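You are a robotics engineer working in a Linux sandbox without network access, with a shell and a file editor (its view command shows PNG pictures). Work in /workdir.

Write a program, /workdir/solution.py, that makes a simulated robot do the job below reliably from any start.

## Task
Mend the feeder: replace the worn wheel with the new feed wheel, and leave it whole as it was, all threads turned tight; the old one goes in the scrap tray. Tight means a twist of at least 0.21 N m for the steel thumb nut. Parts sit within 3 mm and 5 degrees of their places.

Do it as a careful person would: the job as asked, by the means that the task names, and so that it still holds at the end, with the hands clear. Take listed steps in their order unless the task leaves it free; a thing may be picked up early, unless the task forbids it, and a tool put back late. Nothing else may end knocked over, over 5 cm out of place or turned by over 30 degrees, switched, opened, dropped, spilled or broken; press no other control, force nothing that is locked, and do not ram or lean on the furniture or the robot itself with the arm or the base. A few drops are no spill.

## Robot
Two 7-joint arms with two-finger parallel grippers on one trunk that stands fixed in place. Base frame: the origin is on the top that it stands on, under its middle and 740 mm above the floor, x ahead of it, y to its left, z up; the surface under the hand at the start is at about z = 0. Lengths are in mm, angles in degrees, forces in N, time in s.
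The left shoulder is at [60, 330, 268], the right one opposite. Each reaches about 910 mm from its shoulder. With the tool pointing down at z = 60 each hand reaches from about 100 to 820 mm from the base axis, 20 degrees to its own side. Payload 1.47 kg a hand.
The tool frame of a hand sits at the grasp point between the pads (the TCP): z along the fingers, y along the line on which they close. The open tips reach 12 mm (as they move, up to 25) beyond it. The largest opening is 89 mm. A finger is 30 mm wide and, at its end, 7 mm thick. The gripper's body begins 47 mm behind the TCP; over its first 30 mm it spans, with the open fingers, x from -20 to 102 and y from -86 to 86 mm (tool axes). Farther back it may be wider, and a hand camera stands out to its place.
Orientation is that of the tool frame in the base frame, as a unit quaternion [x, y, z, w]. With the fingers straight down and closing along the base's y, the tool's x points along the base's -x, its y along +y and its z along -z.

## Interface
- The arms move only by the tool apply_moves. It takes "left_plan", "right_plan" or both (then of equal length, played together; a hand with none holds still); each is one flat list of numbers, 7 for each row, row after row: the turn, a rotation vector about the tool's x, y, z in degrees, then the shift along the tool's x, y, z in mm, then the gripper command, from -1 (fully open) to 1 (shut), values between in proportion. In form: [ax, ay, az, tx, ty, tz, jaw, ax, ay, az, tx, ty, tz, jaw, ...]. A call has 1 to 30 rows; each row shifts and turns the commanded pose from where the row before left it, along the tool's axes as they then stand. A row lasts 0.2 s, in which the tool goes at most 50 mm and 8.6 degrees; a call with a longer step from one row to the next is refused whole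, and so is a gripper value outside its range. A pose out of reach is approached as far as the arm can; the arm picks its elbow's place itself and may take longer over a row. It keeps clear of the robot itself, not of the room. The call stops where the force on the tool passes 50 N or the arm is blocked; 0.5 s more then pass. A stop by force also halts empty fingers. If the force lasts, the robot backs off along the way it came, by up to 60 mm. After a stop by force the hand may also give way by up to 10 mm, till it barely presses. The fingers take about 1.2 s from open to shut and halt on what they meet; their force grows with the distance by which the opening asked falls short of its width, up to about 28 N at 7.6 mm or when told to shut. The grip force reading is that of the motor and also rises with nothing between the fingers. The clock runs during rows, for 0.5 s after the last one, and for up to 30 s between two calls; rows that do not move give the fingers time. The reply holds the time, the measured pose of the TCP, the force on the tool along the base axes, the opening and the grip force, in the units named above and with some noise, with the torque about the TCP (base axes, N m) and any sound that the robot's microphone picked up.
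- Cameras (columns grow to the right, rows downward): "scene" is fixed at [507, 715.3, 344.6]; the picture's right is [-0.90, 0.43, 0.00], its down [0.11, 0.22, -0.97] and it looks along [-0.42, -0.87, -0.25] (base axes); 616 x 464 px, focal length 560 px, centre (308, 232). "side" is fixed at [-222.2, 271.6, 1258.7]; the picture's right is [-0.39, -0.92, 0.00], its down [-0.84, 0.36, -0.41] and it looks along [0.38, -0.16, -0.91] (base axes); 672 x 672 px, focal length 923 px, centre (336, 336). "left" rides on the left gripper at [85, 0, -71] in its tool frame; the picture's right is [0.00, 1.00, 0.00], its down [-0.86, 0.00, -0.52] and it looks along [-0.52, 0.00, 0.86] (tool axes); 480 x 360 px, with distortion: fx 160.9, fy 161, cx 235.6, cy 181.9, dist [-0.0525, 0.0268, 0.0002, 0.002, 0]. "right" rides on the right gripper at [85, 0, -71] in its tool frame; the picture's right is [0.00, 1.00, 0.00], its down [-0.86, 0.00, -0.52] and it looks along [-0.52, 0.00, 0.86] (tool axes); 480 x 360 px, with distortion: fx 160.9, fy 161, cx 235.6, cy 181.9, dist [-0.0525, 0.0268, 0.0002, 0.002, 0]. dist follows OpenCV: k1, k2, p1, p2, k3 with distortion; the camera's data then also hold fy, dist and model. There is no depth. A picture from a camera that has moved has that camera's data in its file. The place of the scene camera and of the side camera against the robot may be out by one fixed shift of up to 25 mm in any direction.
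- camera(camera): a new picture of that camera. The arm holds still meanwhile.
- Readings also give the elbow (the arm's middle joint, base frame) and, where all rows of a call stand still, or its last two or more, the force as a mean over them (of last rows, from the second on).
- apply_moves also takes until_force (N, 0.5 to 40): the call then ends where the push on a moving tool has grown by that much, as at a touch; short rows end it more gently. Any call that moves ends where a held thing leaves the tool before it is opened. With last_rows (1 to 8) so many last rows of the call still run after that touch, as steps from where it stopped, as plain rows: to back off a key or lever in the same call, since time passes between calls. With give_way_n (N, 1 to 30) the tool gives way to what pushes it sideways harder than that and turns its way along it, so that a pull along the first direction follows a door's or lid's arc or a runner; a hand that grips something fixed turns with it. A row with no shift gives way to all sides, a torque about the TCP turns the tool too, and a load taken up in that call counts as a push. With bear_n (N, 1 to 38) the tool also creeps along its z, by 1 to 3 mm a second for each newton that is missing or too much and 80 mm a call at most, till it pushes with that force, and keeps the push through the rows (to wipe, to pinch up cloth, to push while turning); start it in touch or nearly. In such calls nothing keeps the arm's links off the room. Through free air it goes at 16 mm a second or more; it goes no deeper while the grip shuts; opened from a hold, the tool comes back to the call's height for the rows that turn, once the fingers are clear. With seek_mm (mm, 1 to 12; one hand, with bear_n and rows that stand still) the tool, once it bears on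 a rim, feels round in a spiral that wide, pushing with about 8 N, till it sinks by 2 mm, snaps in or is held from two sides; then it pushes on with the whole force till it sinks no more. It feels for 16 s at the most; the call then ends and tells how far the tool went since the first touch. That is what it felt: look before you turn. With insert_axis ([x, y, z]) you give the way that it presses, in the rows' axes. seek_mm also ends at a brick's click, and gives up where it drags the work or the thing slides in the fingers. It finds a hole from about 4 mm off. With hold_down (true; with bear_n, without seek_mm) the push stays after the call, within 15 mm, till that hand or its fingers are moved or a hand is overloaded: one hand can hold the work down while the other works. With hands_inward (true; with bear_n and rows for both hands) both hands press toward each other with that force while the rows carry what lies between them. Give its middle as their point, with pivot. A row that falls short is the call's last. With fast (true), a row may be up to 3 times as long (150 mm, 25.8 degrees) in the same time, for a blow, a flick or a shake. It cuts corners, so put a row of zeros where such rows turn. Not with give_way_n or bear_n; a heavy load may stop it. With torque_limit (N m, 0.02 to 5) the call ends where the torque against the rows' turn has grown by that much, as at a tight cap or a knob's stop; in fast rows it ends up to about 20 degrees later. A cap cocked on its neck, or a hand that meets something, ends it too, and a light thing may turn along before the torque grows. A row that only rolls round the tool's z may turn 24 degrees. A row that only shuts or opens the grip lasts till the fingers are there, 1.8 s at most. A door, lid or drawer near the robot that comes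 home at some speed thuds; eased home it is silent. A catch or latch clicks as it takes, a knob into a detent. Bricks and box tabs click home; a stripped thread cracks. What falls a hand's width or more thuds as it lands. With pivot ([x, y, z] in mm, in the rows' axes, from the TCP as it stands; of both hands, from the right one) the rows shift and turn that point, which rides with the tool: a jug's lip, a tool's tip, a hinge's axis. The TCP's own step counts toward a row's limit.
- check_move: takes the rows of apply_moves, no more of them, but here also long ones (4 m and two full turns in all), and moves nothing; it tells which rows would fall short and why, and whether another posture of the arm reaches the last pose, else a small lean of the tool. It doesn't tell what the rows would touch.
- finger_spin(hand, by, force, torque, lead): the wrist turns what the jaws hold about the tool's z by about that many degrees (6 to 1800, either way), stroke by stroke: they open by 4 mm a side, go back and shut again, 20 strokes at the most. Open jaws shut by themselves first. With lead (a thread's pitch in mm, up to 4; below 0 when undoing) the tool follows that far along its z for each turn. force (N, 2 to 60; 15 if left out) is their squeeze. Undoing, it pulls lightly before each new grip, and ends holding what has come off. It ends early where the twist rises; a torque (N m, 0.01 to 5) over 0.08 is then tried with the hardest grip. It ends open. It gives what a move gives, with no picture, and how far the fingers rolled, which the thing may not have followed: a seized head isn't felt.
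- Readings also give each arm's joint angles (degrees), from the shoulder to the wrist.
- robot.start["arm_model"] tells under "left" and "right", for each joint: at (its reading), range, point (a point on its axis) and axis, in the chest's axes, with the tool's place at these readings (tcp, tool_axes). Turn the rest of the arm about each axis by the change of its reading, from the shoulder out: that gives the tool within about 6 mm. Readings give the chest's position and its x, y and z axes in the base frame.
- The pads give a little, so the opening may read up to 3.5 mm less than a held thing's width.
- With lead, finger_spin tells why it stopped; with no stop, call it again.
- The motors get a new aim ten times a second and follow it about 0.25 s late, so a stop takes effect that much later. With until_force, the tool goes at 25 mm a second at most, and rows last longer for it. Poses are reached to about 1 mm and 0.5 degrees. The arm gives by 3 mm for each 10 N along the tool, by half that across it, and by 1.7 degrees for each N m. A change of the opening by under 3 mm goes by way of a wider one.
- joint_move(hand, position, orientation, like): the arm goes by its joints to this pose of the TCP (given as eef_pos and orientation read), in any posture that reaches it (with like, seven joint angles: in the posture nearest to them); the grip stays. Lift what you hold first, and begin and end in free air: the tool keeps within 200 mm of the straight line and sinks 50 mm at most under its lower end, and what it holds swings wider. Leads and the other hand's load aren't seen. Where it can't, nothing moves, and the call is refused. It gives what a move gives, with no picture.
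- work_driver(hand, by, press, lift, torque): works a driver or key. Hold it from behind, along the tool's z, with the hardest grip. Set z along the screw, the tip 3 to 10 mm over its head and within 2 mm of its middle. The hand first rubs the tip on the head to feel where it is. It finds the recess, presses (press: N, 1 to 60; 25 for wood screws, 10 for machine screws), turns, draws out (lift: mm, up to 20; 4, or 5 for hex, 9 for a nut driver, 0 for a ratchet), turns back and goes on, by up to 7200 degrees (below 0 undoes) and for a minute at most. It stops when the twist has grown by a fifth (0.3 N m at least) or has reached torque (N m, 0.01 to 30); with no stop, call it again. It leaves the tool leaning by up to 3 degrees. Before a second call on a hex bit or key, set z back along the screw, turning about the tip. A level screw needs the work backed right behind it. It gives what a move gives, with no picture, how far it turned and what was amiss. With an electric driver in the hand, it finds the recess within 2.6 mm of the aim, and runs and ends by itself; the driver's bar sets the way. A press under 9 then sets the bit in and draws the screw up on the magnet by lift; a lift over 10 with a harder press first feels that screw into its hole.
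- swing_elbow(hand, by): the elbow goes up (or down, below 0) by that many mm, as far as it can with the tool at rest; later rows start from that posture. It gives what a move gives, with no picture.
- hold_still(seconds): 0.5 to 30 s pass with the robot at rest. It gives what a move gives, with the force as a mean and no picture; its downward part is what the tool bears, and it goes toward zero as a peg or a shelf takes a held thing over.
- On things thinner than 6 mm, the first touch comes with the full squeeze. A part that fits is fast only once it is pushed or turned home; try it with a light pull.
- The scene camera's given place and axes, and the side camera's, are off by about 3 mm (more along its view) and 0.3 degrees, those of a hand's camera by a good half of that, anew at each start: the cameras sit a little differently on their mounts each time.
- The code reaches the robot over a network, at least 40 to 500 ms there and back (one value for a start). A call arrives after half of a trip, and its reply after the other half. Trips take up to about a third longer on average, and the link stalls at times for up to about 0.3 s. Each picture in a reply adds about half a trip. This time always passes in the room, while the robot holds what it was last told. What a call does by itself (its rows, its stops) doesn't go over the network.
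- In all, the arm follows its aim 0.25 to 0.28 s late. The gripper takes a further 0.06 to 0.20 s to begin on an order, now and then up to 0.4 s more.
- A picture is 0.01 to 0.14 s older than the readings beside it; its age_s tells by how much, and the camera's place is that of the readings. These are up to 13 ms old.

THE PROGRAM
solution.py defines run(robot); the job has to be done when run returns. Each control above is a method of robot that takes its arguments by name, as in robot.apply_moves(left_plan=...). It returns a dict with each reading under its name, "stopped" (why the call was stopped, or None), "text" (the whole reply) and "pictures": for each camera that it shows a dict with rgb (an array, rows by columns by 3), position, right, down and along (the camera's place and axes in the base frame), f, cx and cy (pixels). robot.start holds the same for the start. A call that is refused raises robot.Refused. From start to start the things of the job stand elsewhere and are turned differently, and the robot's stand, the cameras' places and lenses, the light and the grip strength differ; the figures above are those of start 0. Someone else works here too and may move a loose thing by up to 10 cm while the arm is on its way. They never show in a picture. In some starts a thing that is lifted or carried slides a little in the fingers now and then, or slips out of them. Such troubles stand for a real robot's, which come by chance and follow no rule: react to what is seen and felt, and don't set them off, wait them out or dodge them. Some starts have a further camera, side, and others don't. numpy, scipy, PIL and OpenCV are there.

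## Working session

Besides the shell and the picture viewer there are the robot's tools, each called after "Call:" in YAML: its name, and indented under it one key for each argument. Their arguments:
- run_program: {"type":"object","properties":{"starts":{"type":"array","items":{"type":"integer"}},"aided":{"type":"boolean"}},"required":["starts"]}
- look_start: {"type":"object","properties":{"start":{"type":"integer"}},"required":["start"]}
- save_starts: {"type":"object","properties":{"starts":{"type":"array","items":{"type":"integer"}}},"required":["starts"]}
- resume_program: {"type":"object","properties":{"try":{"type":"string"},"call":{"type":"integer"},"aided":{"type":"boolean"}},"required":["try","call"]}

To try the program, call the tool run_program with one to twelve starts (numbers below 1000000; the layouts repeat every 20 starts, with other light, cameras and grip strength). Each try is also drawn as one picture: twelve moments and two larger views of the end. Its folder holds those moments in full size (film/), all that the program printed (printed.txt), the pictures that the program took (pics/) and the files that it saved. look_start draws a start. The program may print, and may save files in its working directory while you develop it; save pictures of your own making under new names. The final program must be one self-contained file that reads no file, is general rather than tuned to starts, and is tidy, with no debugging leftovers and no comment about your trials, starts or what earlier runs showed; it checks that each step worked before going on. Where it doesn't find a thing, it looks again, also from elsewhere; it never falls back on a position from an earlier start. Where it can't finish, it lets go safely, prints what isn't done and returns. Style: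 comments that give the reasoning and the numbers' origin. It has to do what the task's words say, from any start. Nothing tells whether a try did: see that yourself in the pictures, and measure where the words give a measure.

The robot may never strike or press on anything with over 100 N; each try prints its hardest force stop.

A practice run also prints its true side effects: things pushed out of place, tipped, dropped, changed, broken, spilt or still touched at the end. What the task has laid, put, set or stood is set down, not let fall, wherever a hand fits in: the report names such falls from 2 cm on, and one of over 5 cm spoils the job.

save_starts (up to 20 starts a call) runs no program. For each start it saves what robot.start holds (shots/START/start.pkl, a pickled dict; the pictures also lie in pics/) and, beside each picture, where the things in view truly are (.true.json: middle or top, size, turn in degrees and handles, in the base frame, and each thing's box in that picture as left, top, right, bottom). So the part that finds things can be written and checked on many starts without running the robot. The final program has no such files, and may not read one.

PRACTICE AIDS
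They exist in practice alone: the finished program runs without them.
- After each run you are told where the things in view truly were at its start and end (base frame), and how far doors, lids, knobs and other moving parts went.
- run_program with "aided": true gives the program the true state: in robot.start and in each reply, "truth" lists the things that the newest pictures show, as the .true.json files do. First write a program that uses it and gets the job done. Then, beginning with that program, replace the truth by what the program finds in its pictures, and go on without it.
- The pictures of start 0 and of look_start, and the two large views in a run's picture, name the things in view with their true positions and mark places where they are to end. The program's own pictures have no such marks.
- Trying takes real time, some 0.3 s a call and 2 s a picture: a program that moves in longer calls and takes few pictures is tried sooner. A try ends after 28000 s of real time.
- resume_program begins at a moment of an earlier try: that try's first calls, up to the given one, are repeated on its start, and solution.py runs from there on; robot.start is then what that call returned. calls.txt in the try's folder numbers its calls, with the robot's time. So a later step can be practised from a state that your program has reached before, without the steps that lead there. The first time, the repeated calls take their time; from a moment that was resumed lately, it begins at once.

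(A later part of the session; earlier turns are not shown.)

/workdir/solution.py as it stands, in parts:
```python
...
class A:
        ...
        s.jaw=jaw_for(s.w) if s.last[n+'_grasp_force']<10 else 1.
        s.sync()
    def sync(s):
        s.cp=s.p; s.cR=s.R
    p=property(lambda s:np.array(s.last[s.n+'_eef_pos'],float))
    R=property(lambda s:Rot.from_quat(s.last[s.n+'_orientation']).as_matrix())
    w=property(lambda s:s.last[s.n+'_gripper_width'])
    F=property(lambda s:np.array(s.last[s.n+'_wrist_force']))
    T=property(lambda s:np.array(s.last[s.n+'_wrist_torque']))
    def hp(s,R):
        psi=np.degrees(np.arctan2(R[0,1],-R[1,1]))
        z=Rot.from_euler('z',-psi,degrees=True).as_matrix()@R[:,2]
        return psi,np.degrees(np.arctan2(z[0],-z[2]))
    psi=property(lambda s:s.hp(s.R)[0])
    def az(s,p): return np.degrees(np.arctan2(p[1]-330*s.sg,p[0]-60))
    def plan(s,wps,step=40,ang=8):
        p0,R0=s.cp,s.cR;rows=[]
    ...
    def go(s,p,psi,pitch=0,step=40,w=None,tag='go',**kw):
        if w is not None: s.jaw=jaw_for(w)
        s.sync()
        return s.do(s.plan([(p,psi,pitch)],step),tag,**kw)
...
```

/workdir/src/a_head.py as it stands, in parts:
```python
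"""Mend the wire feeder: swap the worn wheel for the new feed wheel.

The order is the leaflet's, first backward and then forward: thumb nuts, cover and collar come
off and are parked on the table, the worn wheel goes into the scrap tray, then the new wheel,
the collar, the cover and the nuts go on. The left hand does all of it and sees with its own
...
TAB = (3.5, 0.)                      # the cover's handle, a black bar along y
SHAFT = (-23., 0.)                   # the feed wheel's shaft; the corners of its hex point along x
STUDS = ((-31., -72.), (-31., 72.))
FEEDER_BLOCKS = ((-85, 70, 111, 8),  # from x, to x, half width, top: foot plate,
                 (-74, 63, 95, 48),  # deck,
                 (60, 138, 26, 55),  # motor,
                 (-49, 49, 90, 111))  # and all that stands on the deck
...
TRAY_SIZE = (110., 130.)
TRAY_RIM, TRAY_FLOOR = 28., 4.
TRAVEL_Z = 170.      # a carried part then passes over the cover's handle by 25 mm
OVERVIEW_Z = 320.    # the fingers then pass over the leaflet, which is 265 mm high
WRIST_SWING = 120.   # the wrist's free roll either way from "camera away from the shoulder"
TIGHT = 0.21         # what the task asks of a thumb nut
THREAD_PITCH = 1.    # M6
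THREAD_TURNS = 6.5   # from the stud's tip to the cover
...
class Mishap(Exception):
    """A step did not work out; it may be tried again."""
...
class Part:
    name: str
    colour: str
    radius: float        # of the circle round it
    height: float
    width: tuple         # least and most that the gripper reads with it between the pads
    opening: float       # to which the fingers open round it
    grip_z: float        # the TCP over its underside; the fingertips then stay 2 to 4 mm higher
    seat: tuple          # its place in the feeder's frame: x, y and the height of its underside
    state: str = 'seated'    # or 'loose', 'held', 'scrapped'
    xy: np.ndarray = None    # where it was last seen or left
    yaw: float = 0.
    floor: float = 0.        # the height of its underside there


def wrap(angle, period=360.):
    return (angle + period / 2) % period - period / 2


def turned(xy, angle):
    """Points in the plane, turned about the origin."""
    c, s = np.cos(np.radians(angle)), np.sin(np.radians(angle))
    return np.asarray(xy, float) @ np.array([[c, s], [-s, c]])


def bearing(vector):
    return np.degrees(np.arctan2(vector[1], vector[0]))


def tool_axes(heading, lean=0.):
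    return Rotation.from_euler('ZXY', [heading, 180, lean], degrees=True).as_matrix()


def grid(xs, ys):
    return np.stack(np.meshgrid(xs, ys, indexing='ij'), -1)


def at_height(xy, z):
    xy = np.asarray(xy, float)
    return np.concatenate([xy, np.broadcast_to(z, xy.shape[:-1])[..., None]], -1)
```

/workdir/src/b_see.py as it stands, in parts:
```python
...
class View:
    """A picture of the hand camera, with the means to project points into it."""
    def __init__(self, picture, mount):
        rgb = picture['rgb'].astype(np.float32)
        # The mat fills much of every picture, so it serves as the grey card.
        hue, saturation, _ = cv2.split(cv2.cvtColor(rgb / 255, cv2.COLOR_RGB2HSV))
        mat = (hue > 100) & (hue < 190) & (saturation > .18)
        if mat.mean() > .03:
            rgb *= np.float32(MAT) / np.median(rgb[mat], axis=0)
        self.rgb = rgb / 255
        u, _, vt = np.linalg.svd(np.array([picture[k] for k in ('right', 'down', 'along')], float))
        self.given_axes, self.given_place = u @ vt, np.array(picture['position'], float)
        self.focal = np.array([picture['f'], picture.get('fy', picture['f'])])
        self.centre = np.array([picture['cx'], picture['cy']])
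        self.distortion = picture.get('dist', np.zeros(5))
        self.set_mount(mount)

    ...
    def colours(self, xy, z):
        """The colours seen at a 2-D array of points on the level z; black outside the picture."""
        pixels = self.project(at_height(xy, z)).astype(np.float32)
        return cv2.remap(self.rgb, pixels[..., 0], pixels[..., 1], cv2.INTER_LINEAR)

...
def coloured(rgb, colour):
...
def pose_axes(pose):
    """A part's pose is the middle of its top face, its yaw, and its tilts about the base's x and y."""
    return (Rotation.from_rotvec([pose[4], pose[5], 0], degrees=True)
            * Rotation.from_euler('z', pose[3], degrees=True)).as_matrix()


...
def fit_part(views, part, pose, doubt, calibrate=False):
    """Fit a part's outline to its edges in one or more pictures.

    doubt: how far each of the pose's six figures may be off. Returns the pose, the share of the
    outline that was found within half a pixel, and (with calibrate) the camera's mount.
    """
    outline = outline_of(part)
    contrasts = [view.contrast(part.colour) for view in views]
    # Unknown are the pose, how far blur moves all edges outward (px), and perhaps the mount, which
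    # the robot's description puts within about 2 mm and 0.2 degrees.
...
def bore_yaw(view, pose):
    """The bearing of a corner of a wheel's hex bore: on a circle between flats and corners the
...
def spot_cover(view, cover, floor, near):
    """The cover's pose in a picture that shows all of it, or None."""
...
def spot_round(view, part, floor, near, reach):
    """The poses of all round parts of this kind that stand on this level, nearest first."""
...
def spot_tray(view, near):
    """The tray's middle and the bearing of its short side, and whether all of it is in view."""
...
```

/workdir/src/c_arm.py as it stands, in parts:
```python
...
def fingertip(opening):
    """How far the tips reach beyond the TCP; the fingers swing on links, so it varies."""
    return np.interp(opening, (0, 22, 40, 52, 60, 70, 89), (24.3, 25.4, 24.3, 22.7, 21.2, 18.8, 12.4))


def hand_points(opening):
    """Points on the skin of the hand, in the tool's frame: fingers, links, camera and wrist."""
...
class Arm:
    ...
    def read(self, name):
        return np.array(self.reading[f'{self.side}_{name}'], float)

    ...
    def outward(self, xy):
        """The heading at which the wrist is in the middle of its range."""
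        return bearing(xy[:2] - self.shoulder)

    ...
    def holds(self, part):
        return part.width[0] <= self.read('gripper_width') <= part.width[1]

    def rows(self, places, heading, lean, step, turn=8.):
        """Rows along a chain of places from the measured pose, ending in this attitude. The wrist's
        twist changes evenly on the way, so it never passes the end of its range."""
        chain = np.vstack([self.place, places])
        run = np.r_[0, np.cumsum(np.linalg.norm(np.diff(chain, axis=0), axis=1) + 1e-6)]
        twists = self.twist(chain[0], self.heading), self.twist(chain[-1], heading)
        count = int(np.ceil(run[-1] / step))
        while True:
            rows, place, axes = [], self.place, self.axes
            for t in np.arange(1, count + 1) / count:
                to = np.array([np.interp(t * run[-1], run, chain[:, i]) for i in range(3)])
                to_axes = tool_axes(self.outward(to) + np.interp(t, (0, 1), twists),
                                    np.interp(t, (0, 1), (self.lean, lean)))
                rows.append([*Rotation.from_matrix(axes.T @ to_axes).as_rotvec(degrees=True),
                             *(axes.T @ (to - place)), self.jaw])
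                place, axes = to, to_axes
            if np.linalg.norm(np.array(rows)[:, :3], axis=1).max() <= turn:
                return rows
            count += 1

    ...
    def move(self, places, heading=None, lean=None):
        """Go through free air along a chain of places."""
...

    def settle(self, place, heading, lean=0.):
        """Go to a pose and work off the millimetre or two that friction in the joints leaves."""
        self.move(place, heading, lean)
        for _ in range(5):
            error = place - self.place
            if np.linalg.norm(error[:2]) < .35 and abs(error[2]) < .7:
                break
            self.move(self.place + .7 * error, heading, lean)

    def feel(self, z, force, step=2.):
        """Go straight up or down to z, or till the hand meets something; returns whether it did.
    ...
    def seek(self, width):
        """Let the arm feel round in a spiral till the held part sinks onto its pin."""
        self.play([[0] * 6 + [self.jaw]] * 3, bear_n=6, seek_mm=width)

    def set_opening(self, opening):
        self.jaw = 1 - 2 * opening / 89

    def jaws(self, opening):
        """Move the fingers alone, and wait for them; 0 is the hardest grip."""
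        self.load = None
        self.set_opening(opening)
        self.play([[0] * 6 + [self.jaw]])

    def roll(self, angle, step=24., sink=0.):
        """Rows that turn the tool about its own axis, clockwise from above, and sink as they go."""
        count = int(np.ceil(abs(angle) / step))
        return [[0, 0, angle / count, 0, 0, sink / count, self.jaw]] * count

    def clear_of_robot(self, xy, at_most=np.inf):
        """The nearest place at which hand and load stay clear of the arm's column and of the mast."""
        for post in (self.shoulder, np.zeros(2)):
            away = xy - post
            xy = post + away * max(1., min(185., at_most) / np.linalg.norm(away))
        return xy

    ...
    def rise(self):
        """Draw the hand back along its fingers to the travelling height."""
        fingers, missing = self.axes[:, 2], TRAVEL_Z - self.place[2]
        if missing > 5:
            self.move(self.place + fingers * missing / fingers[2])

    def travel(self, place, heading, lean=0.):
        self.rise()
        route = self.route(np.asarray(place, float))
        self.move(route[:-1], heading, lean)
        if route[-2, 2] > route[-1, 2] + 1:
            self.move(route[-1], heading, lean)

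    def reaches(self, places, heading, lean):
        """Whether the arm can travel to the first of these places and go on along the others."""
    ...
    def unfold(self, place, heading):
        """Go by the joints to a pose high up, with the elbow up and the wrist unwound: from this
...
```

```bash
cd /workdir; sed -i '/^        saved = self.reading$/d' src/c_arm.py; python3 - <<'EOF'
s=open('/workdir/src/b_see.py').read()
s=s.replace("""        rgb = picture['rgb'].astype(np.float32)
""","""        rgb = picture['rgb'].astype(np.float32)
        rgb[280:] = 0   # the gripper's own body, which mirrors the mat
""")
open('/workdir/src/b_see.py','w').write(s)
EOF
cat > src/d_job.py <<'EOF'
# --------------------------------------------------------------------------------------- the job

CELL = 5.   # of the map of the table


def over(place, heading, lean, z):
    """The point at height z from which the fingers point at a place."""
    fingers = tool_axes(heading, lean)[:, 2]
    return place + fingers * (z - place[2]) / fingers[2]


class Job:
    def __init__(self, robot):
        self.robot = robot
        self.arm = Arm(robot, 'left')
        self.mount = np.zeros(6)
        self.cells = grid(np.arange(-200, 700, CELL), np.arange(-500, 760, CELL))
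        self.bare = np.zeros(self.cells.shape[:2], bool)   # where the mat has been seen
        self.feeder = self.feeder_yaw = self.tray = self.tray_yaw = None
        self.offset = self.held_yaw = None   # of the held part's underside from the TCP, at heading 0
        self.nuts = [Part('thumb nut', 'black', 14, 16, (23, 30), 38, 29, (*stud, 89)) for stud in STUDS]
        self.cover = Part('cover', 'yellow', 103, 4, (8.5, 16), 30, 33, (0, 0, 84))
        self.collar = Part('collar', 'brass', 11, 17, (18, 24), 36, 29, (*SHAFT, 66))
        self.worn = Part('worn wheel', 'brown', 26, 18, (47, 54), 64, 25, (*SHAFT, 48))
        self.wheel = Part('feed wheel', 'orange', 26, 18, (47, 54), 66, 25, (*SHAFT, 48), 'loose')
        self.parts = [*self.nuts, self.cover, self.collar, self.worn, self.wheel]

    def on_feeder(self, point):
        return self.feeder + turned(point[:2], self.feeder_yaw)

    # ---- looking

    def look(self):
        view = View(self.robot.camera(camera='left')['pictures']['left'], self.mount)
        sharp = np.linalg.norm(self.cells - view.place[:2], axis=-1) < 2 * view.place[2]
        self.bare |= sharp & coloured(view.colours(self.cells, 0), 'mat')
        return view

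    def look_at(self, xy, z=TRAVEL_Z, twist=0.):
        xy = self.arm.clear_of_robot(np.asarray(xy, float))
        self.arm.travel([*xy, z], self.arm.outward(xy) + twist)
        return self.look()

    def overviews(self):
        """Pictures from high up, from one place after another, that together show the whole table."""
        self.arm.set_opening(89)
        for x, y, twist in ((290, 100, 45), (230, 200, -52), (300, -120, 20), (260, 420, -20),
                            (380, 100, -90), (200, 30, 100)):
            yield self.look_at((x, y), OVERVIEW_Z, twist)

    def see(self, part, view, reach):
        """Note where a loose part lies, if this picture shows it within reach of where it was."""
        near = view.place[:2] if part.xy is None else part.xy
        if part is self.cover:
            pose = spot_cover(view, part, 0, near)
        else:
            # The two nuts look alike, so one that lies where the other was left is the other.
            twins = [p.xy for p in self.nuts if p is not part and part in self.nuts and p.state == 'loose']
            poses = [p for p in spot_round(view, part, 0, near, reach)
                     if all(np.linalg.norm(p[:2] - xy) > 10 for xy in twins)]
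            pose = poses[0] if poses else None
        if pose is not None:
            part.xy, part.floor = pose[:2], 0.
            part.yaw += wrap(pose[3] - part.yaw, {'yellow': 360, 'orange': 60}.get(part.colour, 1e-9))
        return pose is not None

    def see_tray(self, view):
        """Note where the tray stands; returns whether this picture shows all of it."""
        seen = spot_tray(view, view.place[:2])
        if seen and (seen[2] or self.tray is None):
            self.tray, self.tray_yaw = seen[:2]
        return bool(seen and seen[2])

    def search(self, name, last, seen_in):
        """Look for a thing from over its last place, then from higher up, then all over the table."""
        self.arm.set_opening(89 if self.arm.load is None else 0)
        if last is not None:
            for z, twist in ((TRAVEL_Z, 0), (OVERVIEW_Z, 60), (OVERVIEW_Z, -60)):
                if seen_in(self.look_at(last, z, twist)):
                    return
        if not any(seen_in(view) for view in self.overviews()):
            raise Mishap(f'the {name} is nowhere to be seen')

    def find(self, part):
        self.search(part.name, part.xy, lambda view: self.see(part, view, 400))

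    def survey(self):
        """Find the feeder, the new wheel and the tray, and how the camera sits on the hand."""
        views, pose = [], None
        for view in self.overviews():
            views.append(view)
            self.see(self.wheel, view, 450)
            self.see_tray(view)
            if pose is None:
                pose = spot_cover(view, self.cover, self.cover.seat[2], view.place[:2])
            if len(views) > 1 and not any(x is None for x in (pose, self.wheel.xy, self.tray)):
                break
        else:
            raise Mishap('the feeder, the new wheel or the tray is nowhere to be seen')
        # The camera's place is given only to 2 mm, and the fits have half a millimetre of play.
        # Its error turns with the hand while the cover stays, so views from all round part the two.
        self.arm.set_opening(50)
        for twist in (-110, 0, 110):
            heading = self.arm.outward(pose) + twist
            self.arm.travel([*(pose[:2] - turned((50, 0), heading)), TRAVEL_Z], heading)
            views.append(self.look())
        pose, found, mount = fit_part(views[:2] + views[-3:], self.cover, pose, (5, 5, 0, 2, 0, 0), True)
        if found < .4:
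            raise Mishap('the views of the cover do not agree')
        self.feeder, self.feeder_yaw, self.mount = pose[:2], pose[3], mount

    # ---- finding room for the hand

    def heights(self, but=None):
        """How high things stand in each cell of the map, leaving out one part."""
        # Where the mat was never seen stands something unknown, such as the leaflet. It is taken
        # to rise twice as steeply as that does, which is 1.4 mm for each mm.
        top = np.minimum(300, 3 * CELL * distance_transform_edt(~self.bare))
        x, y = np.moveaxis(turned(self.cells - self.tray, -self.tray_yaw), -1, 0)
        outside = np.maximum(np.abs(x) - TRAY_SIZE[0] / 2, np.abs(y) - TRAY_SIZE[1] / 2)
        top[outside < 8] = 0
        top[(outside > -7) & (outside < 1)] = TRAY_RIM
        for part in self.parts:
            if part.state in ('loose', 'scrapped') and part.xy is not None:
                distance = np.linalg.norm(self.cells - part.xy, axis=-1)
                if part is but:
                    top[(distance < part.radius + 8) & ((outside > 1) | (outside < -7))] = 0
                else:
                    top[distance < part.radius + 1] = part.floor + max(part.height, 18)
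        x, y = np.moveaxis(turned(self.cells - self.feeder, -self.feeder_yaw), -1, 0)
        for x0, x1, half, z in FEEDER_BLOCKS:
            top[(x > x0) & (x < x1) & (np.abs(y) < half)] = z
        return top

    def choose(self, options, part):
        """Of some poses (cost, place, heading, lean), the best with room for the hand that the arm reaches."""
        top = self.heights(part)
        things = at_height(self.cells, top)[top > 0]
        ranked = []
        for cost, place, heading, lean in options:
            twist = abs(self.arm.twist(place, heading))
            if twist > WRIST_SWING + 10:
                continue
            near = things[np.linalg.norm(things[:, :2] - place[:2], axis=1) < 170]
            hand = hand_points(part.opening) @ tool_axes(heading, lean).T
            hand = np.vstack([hand + over(place, heading, lean, place[2] + up) for up in (0, 50)[:1 + bool(lean)]])
            gaps = hand[:, None] - near
            gaps[..., 2] = np.maximum(gaps[..., 2], 0)
            room = np.linalg.norm(gaps, axis=-1).min(initial=100)
            if room > 4:
                ranked.append((cost + twist / 60 + max(0, 24 - room) / 4, place, heading, lean))
        for _, place, heading, lean in sorted(ranked, key=lambda option: option[0])[:60]:
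            if self.arm.reaches([over(place, heading, lean, TRAVEL_Z), place], heading, lean):
                return place, heading, lean
        raise Mishap(f'the hand has no way to get there with the {part.name}')

    def parking_places(self, part):
        """Places on the bare mat with room for a part and the fingers round it, nearest first."""
        room = CELL * distance_transform_edt(self.heights(part) == 0)
        reach = np.linalg.norm(self.cells - self.arm.shoulder, axis=-1)
        # Within 210 mm of its column the arm can't point straight down at the table, and beyond
        # the feeder's motor stands the leaflet.
        good = (room > part.radius + (20 if part is self.cover else 45)) & (reach > 210) & (reach < 500) \
            & (np.linalg.norm(self.cells, axis=-1) > 220) & (self.cells[..., 0] < self.feeder[0] + 110) \
            & (self.cells[..., 0] > 60)
        for xy, keep_off in ((self.tray, 130), (self.wheel.xy, 90 * (self.wheel.state == 'loose'))):
            good &= np.linalg.norm(self.cells - xy, axis=-1) > keep_off + part.radius
        places = self.cells[::3, ::3][good[::3, ::3]]
        return places[np.argsort(np.linalg.norm(places - self.feeder, axis=1))][:12]

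    # ---- picking up and setting down

    def grip(self, part, underside):
        """Shut the fingers on a part whose underside has its middle at this point."""
        self.arm.jaws(0)
        if not self.arm.holds(part):
            self.arm.jaws(part.opening)
            raise Mishap(f'the fingers did not close on the {part.name}')
        away = underside - self.arm.place
        # Along the line on which they close, the fingers draw the part to their middle.
        self.offset = np.array([turned(away[:2], -self.arm.heading)[0], 0, away[2]])
        if part is self.cover:
            self.offset[1] = TAB[0] * np.sin(np.radians(self.arm.heading - part.yaw))
        self.held_yaw = part.yaw - self.arm.heading

    def carry(self, part):
        part.state, self.arm.load = 'held', part

    def hand_for(self, underside, heading):
        """Where the TCP is when the held part's underside is at this point."""
        return np.asarray(underside, float) - np.r_[turned(self.offset[:2], heading), self.offset[2]]

    def grip_place(self, part, heading, lean):
        xy = part.xy + (turned(TAB, part.yaw) if part is self.cover else 0)
        # When the hand leans, a corner of the 30 mm wide fingers is their lowest point.
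        tip, tilt = fingertip(part.width[1]), np.radians(lean)
        z = part.floor + part.grip_z - tip + tip * np.cos(tilt) + 15 * abs(np.sin(tilt))
        return np.r_[xy - 8 * tool_axes(heading, lean)[:2, 2], z]

    def suits(self, part, yaw, lean):
        """Whether a part can go on the feeder when it is held like this. Round the shaft the
        fingers have room only along the wire, so the hex has to lie square in the hand."""
        if part is self.cover:
            return abs(lean) < 3 and abs(wrap(yaw - 90)) < 10
        return abs(lean) < 3 and (part is not self.wheel or abs(wrap(yaw, 60)) < 7)

    def grips(self, part):
        for turn in (-90, 90) if part is self.cover else range(0, 360, 15):
            # Close by the arm's column a part can be reached only with the hand leaning.
            for lean in (0, -30, -45, 30):
                heading = part.yaw + turn
                cost = abs(lean) / 5 + 8 * (not self.suits(part, -turn, lean))
                yield cost, self.grip_place(part, heading, lean), heading, lean

    def pick_up(self, part):
        """Take a loose part from the table. Someone may move it, so it is looked at twice on the way."""
        arm = self.arm
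        for _ in range(6):
            place, heading, lean = self.choose(self.grips(part), part)
            xy, yaw = part.xy, part.yaw
            arm.set_opening(part.opening)
            arm.travel(over(place, heading, lean, TRAVEL_Z), heading, lean)
            if not self.see(part, self.look(), 160):
                self.find(part)
            elif np.linalg.norm(part.xy - xy) < 8 and abs(part.yaw - yaw) < 6:
                arm.move(over(place, heading, lean, place[2] + 50))
                if self.see(part, self.look(), 60) and np.linalg.norm(part.xy - xy) < 10:
                    break
        else:
            raise Mishap(f'the {part.name} is not where it was seen')
        heading += part.yaw - yaw
        place = self.grip_place(part, heading, lean)
        arm.settle(place + (0, 0, 20), heading, lean)
        if arm.feel(place[2], 7, 3):
            raise Mishap(f'the fingers met something beside the {part.name}')
        arm.settle(place, heading, lean)
        self.grip(part, np.r_[part.xy, part.floor])
        self.carry(part)
        arm.move(arm.place + (0, 0, 12))

    def set_down(self, part, place, heading, lean):
        """Lower the held part till it bears, and let go."""
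        arm = self.arm
        arm.move([over(place + (0, 0, 14), heading, lean, place[2] + 50), place + (0, 0, 14)], heading, lean)
        if not arm.feel(place[2] - 8, 3.5) or arm.place[2] > place[2] + 10:
            raise Mishap(f'the {part.name} did not come to bear where it should')
        underside = arm.place + np.r_[turned(self.offset[:2], arm.heading), self.offset[2]]
        part.xy, part.floor, part.yaw = underside[:2], place[2] + self.offset[2], arm.heading + self.held_yaw
        arm.jaws(part.opening)
        part.state = 'loose'
        arm.rise()

    def park(self, part):
        """Set the held part down on a free piece of the table."""
        lean = self.arm.lean * (abs(self.arm.lean) > 3)
        options = []
        for rank, xy in enumerate(self.parking_places(part)):
            for twist in range(-90, 91, 45):
                heading = self.arm.outward(xy) + twist
                # The cover is best left so that the hand can take it the way it goes on.
                awkward = part is self.cover and abs(twist + self.held_yaw - 90) > 100 and \
                    abs(wrap(twist + self.held_yaw - 90)) > 100
                options.append((rank / 6 + 10 * awkward, self.hand_for([*xy, 0], heading), heading, lean))
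        place, heading, lean = self.choose(options, part)
        self.arm.travel(over(place, heading, lean, TRAVEL_Z), heading, lean)
        self.set_down(part, place, heading, lean)

    def fetch(self, part):
        """Get a loose part into the hand, held as it has to go on the feeder."""
        for _ in range(3):
            if part.state == 'held':
                self.park(part)
            self.pick_up(part)
            if self.suits(part, self.held_yaw, self.arm.lean):
                return
        raise Mishap(f'the {part.name} cannot be gripped as it has to go on')

    # ---- taking the feeder apart

    def working_heading(self, part):
        """Fingers across the cover's handle, or along the wire at the shaft."""
        if part is self.cover:
            return self.feeder_yaw - 90
        shaft = self.on_feeder(SHAFT)
        return min((self.feeder_yaw, self.feeder_yaw + 180), key=lambda h: abs(self.arm.twist(shaft, h)))

    def reach_round(self, part, place, heading):
        """Bring the open fingers down round a part that sits on the feeder."""
        arm = self.arm
        arm.set_opening(part.opening)
        arm.travel(place + (0, 0, 35), heading)
        arm.settle(place + (0, 0, 24), heading)
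        if arm.feel(place[2], 7, 3):
            raise Mishap(f'the fingers met something beside the {part.name}')
        arm.settle(place, heading)

    def lift_off(self, part):
        part.xy, part.yaw, part.floor = self.on_feeder(part.seat), self.feeder_yaw, part.seat[2]
        heading = self.working_heading(part)
        self.reach_round(part, self.grip_place(part, heading, 0), heading)
        self.grip(part, np.r_[part.xy, part.floor])
        self.carry(part)
        # It is free once its underside is over the studs, which end at 97 mm.
        if self.arm.feel(100 + part.grip_z, 12, 4):
            self.arm.feel(part.floor + part.grip_z, 4)
            self.arm.jaws(part.opening)
            part.state = 'seated'
            raise Mishap(f'the {part.name} sticks')

    def stroke(self, nut, turns, direction):
        """Turn a nut that stands so many turns over its seat by one swing of the wrist, clockwise
        for direction 1. The fingers stay shut. Returns the turns made before it went stiff."""
        arm = self.arm
        stud = self.on_feeder(nut.seat)
        start = arm.outward(stud) + direction * WRIST_SWING
        place = np.r_[stud, nut.seat[2] + nut.grip_z + THREAD_PITCH * turns]
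        if np.linalg.norm(arm.place - place) > 8:
            self.reach_round(nut, place, start)
        else:
            arm.jaws(nut.opening - 2)
            arm.play(arm.roll(arm.twist(stud, arm.heading) - direction * WRIST_SWING))
            arm.settle(place, start, tolerance=.6)
        self.grip(nut, place - (0, 0, nut.grip_z))
        swing = 2 * WRIST_SWING * direction
        # A free nut takes next to no twist, and the reading's noise is 0.03 N m.
        stiff = arm.play(arm.roll(swing, sink=THREAD_PITCH * swing / 360), torque_limit=.15)
        return abs(arm.twist(stud, arm.heading) - direction * WRIST_SWING) / 360, bool(stiff)

    def unscrew(self, nut):
        arm = self.arm
        for _ in range(24):
            turns, stiff = self.stroke(nut, nut.turns, -1)
            if stiff:
                # The pads slide over its knurls till they meet one squarely, which breaks it loose.
                arm.play(arm.roll(arm.twist(arm.place, arm.heading) - WRIST_SWING - 1, 12))
            else:
                nut.turns = min(nut.turns + turns, THREAD_TURNS + .5)
            # Near the thread's end a light pull after each stroke tells when it is off.
            if nut.turns > THREAD_TURNS - 1.6 and not arm.feel(arm.place[2] + 6, 3.5, 1) and arm.holds(nut):
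                nut.xy = arm.place[:2]
                self.carry(nut)
                return
        raise Mishap('the thumb nut does not come off')

    def take_off(self, part):
        if part.state == 'seated':
            self.unscrew(part) if part in self.nuts else self.lift_off(part)
        if part.state == 'held':
            self.park(part)
        if not self.see(part, self.look(), 60):
            self.find(part)

    def in_tray(self, part):
        """Whether the picture from here shows the part lying in the tray."""
        view = self.look()
        self.see_tray(view)
        for pose in spot_round(view, part, TRAY_FLOOR, self.tray, 90):
            if np.all(np.abs(turned(pose[:2] - self.tray, -self.tray_yaw)) < np.array(TRAY_SIZE) / 2 - 20):
                part.xy, part.floor = pose[:2], TRAY_FLOOR
                return True
        return False

    def scrap(self, part):
        arm = self.arm
        if part.state == 'seated':
            self.lift_off(part)
        elif part.state == 'loose':
            self.find(part)
            self.pick_up(part)
        lean = arm.lean * (abs(arm.lean) > 3)
        for _ in range(5):
            tray = self.tray
            options = [(np.hypot(*shift) / 12, self.hand_for([*(tray + turned(shift, self.tray_yaw)), TRAY_FLOOR], h),
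                        h, lean) for shift in ((0, 0), (0, 20), (0, -20), (12, 0), (-12, 0))
                       for h in self.tray_yaw + np.arange(0, 360, 30)]
            place, heading, lean = self.choose(options, part)
            arm.travel(over(place, heading, lean, TRAVEL_Z), heading, lean)
            if not self.see_tray(self.look()):
                self.search('scrap tray', tray, self.see_tray)
            elif np.linalg.norm(self.tray - tray) < 8:
                break
        else:
            raise Mishap('the tray is not where it was seen')
        self.set_down(part, place, heading, lean)
        if not self.in_tray(part):
            raise Mishap('the worn wheel is not seen in the tray')
        part.state = 'scrapped'

    # ---- putting it together

    def measure_in_hand(self, part):
        """See how the wheel or the cover lies in the fingers, since it may have slid on the way."""
        arm, view = self.arm, self.look()
        heading = arm.heading
        top = arm.place + np.r_[turned(self.offset[:2], heading), self.offset[2] + part.height]
        guess = np.r_[top, heading + self.held_yaw, 0, 0]
        pose, found, _ = fit_part([view], part, guess, (3, 3, 3, 3 * (part is self.cover), 4, 4))
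        if part is self.wheel:
            pose[3] = bore_yaw(view, pose)
        if found < .45 or np.hypot(*pose[4:]) > 3.5 or not self.suits(part, pose[3] - heading, 0):
            raise Mishap(f'the {part.name} has shifted in the fingers')
        away = pose[:3] - part.height * pose_axes(pose)[:, 2] - arm.place
        self.offset = np.r_[turned(away[:2], -heading), away[2]]
        self.held_yaw = pose[3] - heading

    def lower_onto_pin(self, part, heading, pin_top):
        """Bring the held part over its seat, with its underside just over the pin."""
        arm = self.arm
        place = self.hand_for([*self.on_feeder(part.seat), pin_top + 3], heading)
        arm.settle(place + (0, 0, 10), heading)
        if not arm.feel(place[2], 4):
            arm.settle(place, heading)

    def put_on(self, part):
        arm = self.arm
        if part.state != 'seated':
            self.fetch(part)
            seat = np.r_[self.on_feeder(part.seat), part.seat[2]]
            heading = self.working_heading(part)
            arm.travel([*self.hand_for(seat, heading)[:2], TRAVEL_Z], heading)
            if part is not self.collar:
                self.measure_in_hand(part)
                heading += wrap(self.feeder_yaw - heading - self.held_yaw, 60 if part is self.wheel else 360)
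            self.lower_onto_pin(part, heading, 97 if part is self.cover else 87)
            home = self.hand_for(seat, heading)[2]
            # A miss leaves the wheel 15 mm high (on the hex), the collar 21 (on the shaft), and the
            # cover 13 (on a stud) or 3 (on a shaft). In the last case the studs already guide it.
            play = 1.8 if part is self.cover else 8
            for _ in range(4):
                arm.feel(home - 6, 4)
                high = arm.place[2] - home
                if high < play:
                    break
                arm.seek(4 if high > 6 else 1.5)
            if arm.place[2] - home > max(play, 6):
                raise Mishap(f'the {part.name} does not go on')
            arm.jaws(part.opening)
            part.state = 'seated'
            arm.rise()
        self.check_seated(part)

    def seated_pose(self, part, view):
        """The pose in which a picture shows a part on the feeder, less the pose of its seat."""
        seat = np.r_[self.on_feeder(part.seat), part.seat[2] + part.height, self.feeder_yaw, 0, 0]
        # A round part on its pin can be off only in height.
        doubt = (2, 2, 3, 2, 2, 2) if part is self.cover else (.3, .3, 5, 0, 0, 0)
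        pose, found, _ = fit_part([view], part, seat, doubt)
        return pose - seat, found

    def check_seated(self, part):
        error, found = self.seated_pose(part, self.look())
        print('CHECK', part.name, error.round(2), round(found, 2))

    def start_thread(self, nut):
        """Set a nut on its stud and turn it till the thread has caught."""
        arm = self.arm
        self.fetch(nut)
        stud = self.on_feeder(nut.seat)
        heading = arm.outward(stud) + WRIST_SWING
        arm.travel([*stud, TRAVEL_Z], heading)
        for _ in range(3):
            self.lower_onto_pin(nut, heading, 97)
            # The nut goes over the stud's tip by only a millimetre, so height alone doesn't tell
            # whether it is on; lower than that, it has passed beside the stud.
            if not arm.feel(self.hand_for([*stud, 92], heading)[2], 3.5, 1):
                break
            arm.seek(4)
            # The wrist swings about the TCP, which the stud has now drawn aside by the nut's offset.
            arm.load = None
            arm.play(arm.roll(2 * WRIST_SWING), bear_n=3)
            if arm.feel(arm.place[2] + 5, 3.5, 1):
                nut.state, nut.turns = 'seated', THREAD_TURNS - 2 * WRIST_SWING / 360
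                return
            self.carry(nut)
            arm.move(arm.place + (0, 0, 10))
            arm.play(arm.roll(-2 * WRIST_SWING))
        raise Mishap('the thumb nut does not catch on its thread')

    def tighten(self, nut):
        """Roll the shut fingers on in small steps, and return the highest twist that the nut bore.

        Friction alone gives about 0.1 N m; the twist peaks for some 20 degrees in every 45, where
        the pads climb a knurl. Readings are noisy, so four in a row are averaged.
        """
        arm = self.arm
        stud = self.on_feeder(nut.seat)
        arm.jaws(nut.opening - 2)
        arm.play(arm.roll(arm.twist(stud, arm.heading) - WRIST_SWING / 2 + 1e-3))
        place = np.r_[stud, nut.seat[2] + nut.grip_z - 1]
        arm.settle(place, arm.heading)
        self.grip(nut, place - (0, 0, nut.grip_z))
        twists = []
        for step in range(45):
            arm.play(arm.roll(3.5))
            twists.append(arm.read('wrist_torque')[2])
            best = np.convolve(twists, np.ones(4) / 4).max()
            if step >= 26 and best > TIGHT + .04:
                break
        print('TWISTS', np.round(twists, 2), best)
        return best

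    def screw_on(self, nut):
        if nut.state != 'seated':
            self.start_thread(nut)
        for _ in range(16):
            turns, stiff = self.stroke(nut, max(nut.turns, 0), 1)
            nut.turns -= turns
            if stiff:
                break
        print('TURNS', nut.turns)
        if not stiff or nut.turns > 1.5:
            raise Mishap('the thumb nut does not run down to the cover')
        twist = self.tighten(nut)
        self.arm.jaws(nut.opening)
        self.arm.rise()
        if twist < TIGHT + .02:
            raise Mishap(f'the thumb nut bore only {twist:.2f} N m')
        self.check_seated(nut)

    # ---- the whole

    def make_ready(self):
        right = Arm(self.robot, 'right')
        right.unfold(np.array([330., -560., OVERVIEW_Z + 30]), -40.)
        self.arm.unfold(np.array([290., 100., OVERVIEW_Z + 30]), 0.)

    def recover(self):
        """After a mishap, get the hand back into free air, knowing what it holds."""
        arm, part = self.arm, self.arm.load
        if part and not arm.holds(part):
            part.state, part.xy, part.floor, arm.load = 'loose', arm.place[:2], 0., None
        if arm.load is None and arm.jaw > .99:
            arm.jaws(max(30, arm.read('gripper_width') + 11))
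        arm.rise()

    def steps(self):
        first, second = self.nuts
        return [('get the arms ready', self.make_ready),
                ('find the feeder, the new wheel and the tray', self.survey),
                ('take off the first thumb nut', lambda: self.take_off(first)),
                ('take off the second thumb nut', lambda: self.take_off(second)),
                ('take off the cover', lambda: self.take_off(self.cover)),
                ('take off the collar', lambda: self.take_off(self.collar)),
                ('lay the worn wheel in the tray', lambda: self.scrap(self.worn)),
                ('put on the feed wheel', lambda: self.put_on(self.wheel)),
                ('put on the collar', lambda: self.put_on(self.collar)),
                ('put on the cover', lambda: self.put_on(self.cover)),
                ('screw on the first thumb nut', lambda: self.screw_on(first)),
                ('screw on the second thumb nut', lambda: self.screw_on(second))]

    def attempt(self, step, tries):
        for again in range(tries):
            try:
                if again:
                    self.recover()
                step()
                return True
            except (Mishap, self.robot.Refused) as trouble:
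                print(f'Trouble: {trouble}.')
        return False

    def let_go(self):
        """Set down what is held, and take the hand clear."""
        if self.arm.load:
            self.park(self.arm.load)
        self.arm.rise()


def run(robot):
    job = Job(robot)
    steps = job.steps()
    for number, (_, step) in enumerate(steps):
        if not job.attempt(step, 5):
            job.attempt(lambda: (job.recover(), job.let_go()), 3)
            print('Not done: ' + '; '.join(name for name, _ in steps[number:]) + '.')
            return
    print('The feeder is mended.')
EOF
python3 - <<'EOF'
s=open('/workdir/src/a_head.py').read()
s=s.replace("    floor: float = 0.        # the height of its underside there\n","    floor: float = 0.        # the height of its underside there\n    turns: float = 0.        # of a nut on its stud: how far it is from the cover\n")
open('/workdir/src/a_head.py','w').write(s)
s=open('/workdir/src/c_arm.py').read()
s=s.replace("def settle(self, place, heading, lean=0.):","def settle(self, place, heading, lean=0., tolerance=.35):").replace("if np.linalg.norm(error[:2]) < .35 and abs(error[2]) < .7:","if np.linalg.norm(error[:2]) < tolerance and abs(error[2]) < 2 * tolerance:")
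s=s.replace("count = int(np.ceil(abs(angle) / step))","count = max(1, int(np.ceil(abs(angle) / step)))")
s=s.replace("count = int(np.ceil(run[-1] / step))","count = max(1, int(np.ceil(run[-1] / step)))")
open('/workdir/src/c_arm.py','w').write(s)
EOF
cat > src/z_dbg.py <<'EOF'


# ---- development wrapper
import pickle as _pk, sys as _sys, builtins as _bi, traceback as _tb
_LOG = open('log.txt', 'w')
_N = [0, 0., 0]
def _log(*a): _LOG.write(' '.join(map(str, a)) + '\n'); _LOG.flush()
def print(*a):
    _log('##', *a)
    if not str(a[0]).isupper(): _bi.print(f'[{_N[1]:.0f} #{_N[0]}]', *a)
def _where():
    f = _sys._getframe(2); n = []
    while f:
        if f.f_code.co_name not in ('play', '<lambda>', 'attempt', 'run', '_run', '<module>', '<genexpr>', 'call') and f.f_globals is globals(): n.append(f.f_code.co_name)
        f = f.f_back
    return '>'.join(n[::-1])
class _Spy:
    def __init__(s, r): s.r = r; s.start = r.start; s.Refused = r.Refused; s.last = r.start
    def __getattr__(s, name):
        def call(**kw):
            _N[0] += 1
            try: r = getattr(s.r, name)(**kw)
            except s.r.Refused as e:
                _log(_N[0], _where(), name, 'REFUSED', e); raise
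            if name == 'camera':
                _N[2] += 1
                r2 = dict(r); l = s.last
                r2['pose'] = (np.array(l['left_eef_pos']), Rotation.from_quat(l['left_orientation']).as_matrix(), l['left_gripper_width']); r2['mount'] = _JOB[0].mount; r2['where'] = _where()
                r2['feeder'] = (_JOB[0].feeder, _JOB[0].feeder_yaw)
                _pk.dump(r2, open('p%03d.pkl' % _N[2], 'wb'))
                _log(_N[0], _where(), 'PIC', _N[2], [(t['name'][-6:], *map(int, t['centre']), int(t['yaw']), t['tilt']) for t in r.get('truth', []) if 'centre' in t and t['name'] not in ('leaflet', 'pinch roller')])
            elif name == 'check_move':
                if 'fall short' in r['text']: _log(_N[0], _where(), 'CHK', r['text'][:200].replace('\n', ' '))
            else:
                s.last = r; _N[1] = r['time_s']; h = 'right' if 'right_plan' in kw or kw.get('hand') == 'right' else 'left'
                R = Rotation.from_quat(r[h + '_orientation']).as_matrix()
                extra = {k: r[k] for k in r if not k.startswith(('left_', 'right_', 'chest', 'left j', 'right j')) and k not in ('stopped', 'text', 'time_s', 'pictures', 'truth', 'arm_model')}
                _log(_N[0], f"[{r['time_s']:.1f}]", _where(), r[h + '_eef_pos'], 'h%.1f' % (bearing(R[:2, 1]) + 90), 'tl', (R[:2, 2] * 57.3).round(1), 'F', r[h + '_wrist_force'], 'Tz', r[h + '_wrist_torque'][2], 'w', r[h + '_gripper_width'], 'g', r[h + '_grasp_force'], ('STOP ' + r['stopped'][11:130]) if r['stopped'] else '', extra or '')
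            return r
        return call
_JOB = []
_init = Job.__init__
def _init2(self, robot): _init(self, robot); _JOB.append(self)
Job.__init__ = _init2
_run = run
def run(robot):
    np.set_printoptions(precision=2, suppress=True, linewidth=250)
    try: _run(_Spy(robot))
    except Exception:
        _log(_tb.format_exc()); raise
    finally:
        j = _JOB[0]; _pk.dump(dict(bare=j.bare, feeder=j.feeder, yaw=j.feeder_yaw, mount=j.mount, tray=j.tray), open('end.pkl', 'wb'))
EOF
cat > mk.sh <<'EOF'
#!/bin/bash
cd /workdir
cat src/a_head.py src/b_see.py src/c_arm.py src/d_job.py > clean.py
if [ "$1" = clean ]; then cp clean.py solution.py; else cat clean.py src/z_dbg.py > solution.py; fi
python3 -m py_compile solution.py && python3 -m pyflakes clean.py 2>/dev/null; wc -l solution.py
EOF
chmod +x mk.sh; ./mk.sh
```

```text
1170 solution.py
```

Call:
run_program:
  starts: [20,23,33,29]
  aided: true

```text
start 20: the program ran to its end; ended at 924 s after 594 calls; force stops 0; side effects: none; picture: runs/014_start20/film.png
truly, at the start (base frame, mm): feeder cover middle [193.0, 130.0, 98.0], turned -90.0 degrees; feed wheel middle [303.0, 8.0, 9.0], turned -126.0 degrees; pinch roller middle [223.0, 130.0, 57.0], turned -90.0 degrees; steel thumb nut middle [162.0, 202.0, 97.0], turned -90.0 degrees; steel thumb nut middle [162.0, 58.0, 97.0], turned -90.0 degrees; worn wheel middle [170.0, 130.0, 57.0], turned -90.0 degrees; scrap tray top [258.0, -168.0, 4.0], turned -69.0 degrees; leaflet middle [493.0, 121.0, 133.0], turned -86.0 degrees; scrap tray middle [258.0, -168.0, 14.0], turned -69.0 degrees
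truly, at the end (base frame, mm): feeder cover middle [193.0, 129.0, 97.0], turned -90.0 degrees; feed wheel middle [170.0, 130.0, 57.0], turned -90.0 degrees; pinch roller middle [223.0, 130.0, 57.0], turned -90.0 degrees; steel thumb nut middle [162.0, 202.0, 97.0], turned 106.0 degrees; steel thumb nut middle [162.0, 58.0, 97.0], turned 115.0 degrees; worn wheel middle [258.0, -169.0, 13.0], turned -99.0 degrees; scrap tray top [259.0, -169.0, 4.0], turned -69.0 degrees; leaflet middle [493.0, 121.0, 133.0], turned -86.0 degrees; scrap tray middle [259.0, -169.0, 14.0], turned -69.0 degrees
[356 #209] Trouble: the collar slipped out of the fingers.
[924 #594] The feeder is mended.

start 23: the program ran to its end; ended at 351 s after 247 calls; force stops 0; side effects: worn wheel is still touched; picture: runs/014_start23/film.png
truly, at the start (base frame, mm): feeder cover middle [143.0, 130.0, 98.0], turned -90.0 degrees; feed wheel middle [136.0, -68.0, 9.0], turned 161.0 degrees; pinch roller middle [173.0, 130.0, 57.0], turned -90.0 degrees; steel thumb nut middle [112.0, 202.0, 97.0], turned -90.0 degrees; steel thumb nut middle [112.0, 58.0, 97.0], turned -90.0 degrees; worn wheel middle [120.0, 130.0, 57.0], turned -90.0 degrees; scrap tray top [178.0, -239.0, 4.0], turned -87.0 degrees; leaflet middle [432.0, 118.0, 133.0], turned -95.0 degrees; scrap tray middle [178.0, -239.0, 14.0], turned -87.0 degrees
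truly, at the end (base frame, mm): feeder cover middle [147.0, 531.0, 14.0], turned 67.0 degrees; feed wheel middle [136.0, -68.0, 9.0], turned 161.0 degrees; pinch roller middle [173.0, 130.0, 57.0], turned -90.0 degrees; brass collar middle [251.0, 655.0, 9.0], turned -30.0 degrees; brass collar middle [173.0, 130.0, 75.0], turned -90.0 degrees; steel thumb nut middle [250.0, 429.0, 8.0], turned -113.0 degrees; steel thumb nut middle [250.0, -34.0, 8.0], turned 171.0 degrees; worn wheel middle [121.0, 130.0, 153.0], turned -90.0 degrees; scrap tray top [178.0, -239.0, 4.0], turned -87.0 degrees; leaflet middle [432.0, 118.0, 133.0], turned -95.0 degrees; scrap tray middle [178.0, -239.0, 14.0], turned -87.0 degrees
[346 #226] Trouble: the hand has no way to get there with the worn wheel.
[348 #232] Trouble: the hand has no way to get there with the worn wheel.
[348 #237] Trouble: the hand has no way to get there with the worn wheel.
[348 #242] Trouble: the hand has no way to get there with the worn wheel.
[348 #247] Trouble: the hand has no way to get there with the worn wheel.
[348 #247] Trouble: the hand has no way to get there with the worn wheel.
[348 #247] Trouble: the hand has no way to get there with the worn wheel.
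[348 #247] Trouble: the hand has no way to get there with the worn wheel.
[348 #247] Not done: lay the worn wheel in the tray; put on the feed wheel; put on the collar; put on the cover; screw on the first thumb nut; screw on the second thumb nut.

start 33: the program ran to its end; ended at 394 s after 299 calls; force stops 0; side effects: none; picture: runs/014_start33/film.png
truly, at the start (base frame, mm): feeder cover middle [193.0, 130.0, 98.0], turned -90.0 degrees; feed wheel middle [58.0, 237.0, 9.0], turned -20.0 degrees; pinch roller middle [223.0, 130.0, 57.0], turned -90.0 degrees; steel thumb nut middle [162.0, 202.0, 97.0], turned -90.0 degrees; steel thumb nut middle [162.0, 58.0, 97.0], turned -90.0 degrees; worn wheel middle [170.0, 130.0, 57.0], turned -90.0 degrees; scrap tray top [110.0, -185.0, 4.0], turned -55.0 degrees; leaflet middle [425.0, 129.0, 133.0], turned -94.0 degrees
truly, at the end (base frame, mm): feeder cover middle [251.0, 430.0, 14.0], turned 27.0 degrees; feed wheel middle [58.0, 237.0, 9.0], turned -20.0 degrees; pinch roller middle [223.0, 130.0, 57.0], turned -90.0 degrees; brass collar middle [129.0, 536.0, 9.0], turned -19.0 degrees; brass collar middle [223.0, 130.0, 75.0], turned -90.0 degrees; steel thumb nut middle [265.0, -109.0, 8.0], turned 137.0 degrees; steel thumb nut middle [220.0, -49.0, 8.0], turned 32.0 degrees; worn wheel middle [191.0, 595.0, 9.0], turned -26.0 degrees; scrap tray top [110.0, -185.0, 4.0], turned -55.0 degrees
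[366 #239] Trouble: the hand has no way to get there with the worn wheel.
[370 #253] Trouble: the hand has no way to get there with the worn wheel.
[370 #266] Trouble: the hand has no way to get there with the worn wheel.
[370 #279] Trouble: the hand has no way to get there with the worn wheel.
[370 #292] Trouble: the hand has no way to get there with the worn wheel.
[394 #299] Not done: lay the worn wheel in the tray; put on the feed wheel; put on the collar; put on the cover; screw on the first thumb nut; screw on the second thumb nut.

start 29: the program ran to its end; ended at 803 s after 579 calls; force stops 0; side effects: none; picture: runs/014_start29/film.png
truly, at the start (base frame, mm): feeder cover middle [293.0, 230.0, 98.0], turned -90.0 degrees; feed wheel middle [238.0, 79.0, 9.0], turned 87.0 degrees; pinch roller middle [323.0, 230.0, 57.0], turned -90.0 degrees; steel thumb nut middle [262.0, 302.0, 97.0], turned -90.0 degrees; steel thumb nut middle [262.0, 158.0, 97.0], turned -90.0 degrees; worn wheel middle [270.0, 230.0, 57.0], turned -90.0 degrees; scrap tray top [180.0, -99.0, 4.0], turned 97.0 degrees; leaflet middle [535.0, 146.0, 133.0], turned -101.0 degrees; scrap tray middle [180.0, -99.0, 14.0], turned 97.0 degrees
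truly, at the end (base frame, mm): feeder cover middle [292.0, 229.0, 97.0], turned -90.0 degrees; feed wheel middle [270.0, 231.0, 57.0], turned 150.0 degrees; pinch roller middle [323.0, 230.0, 57.0], turned -90.0 degrees; brass collar middle [323.0, 230.0, 75.0], turned -90.0 degrees; steel thumb nut middle [262.0, 302.0, 97.0], turned 90.0 degrees; steel thumb nut middle [262.0, 158.0, 97.0], turned 92.0 degrees; worn wheel middle [185.0, -99.0, 13.0], turned -112.0 degrees; scrap tray top [180.0, -100.0, 4.0], turned 97.0 degrees; leaflet middle [535.0, 146.0, 133.0], turned -101.0 degrees; scrap tray middle [180.0, -100.0, 14.0], turned 97.0 degrees
[803 #579] The feeder is mended.
```

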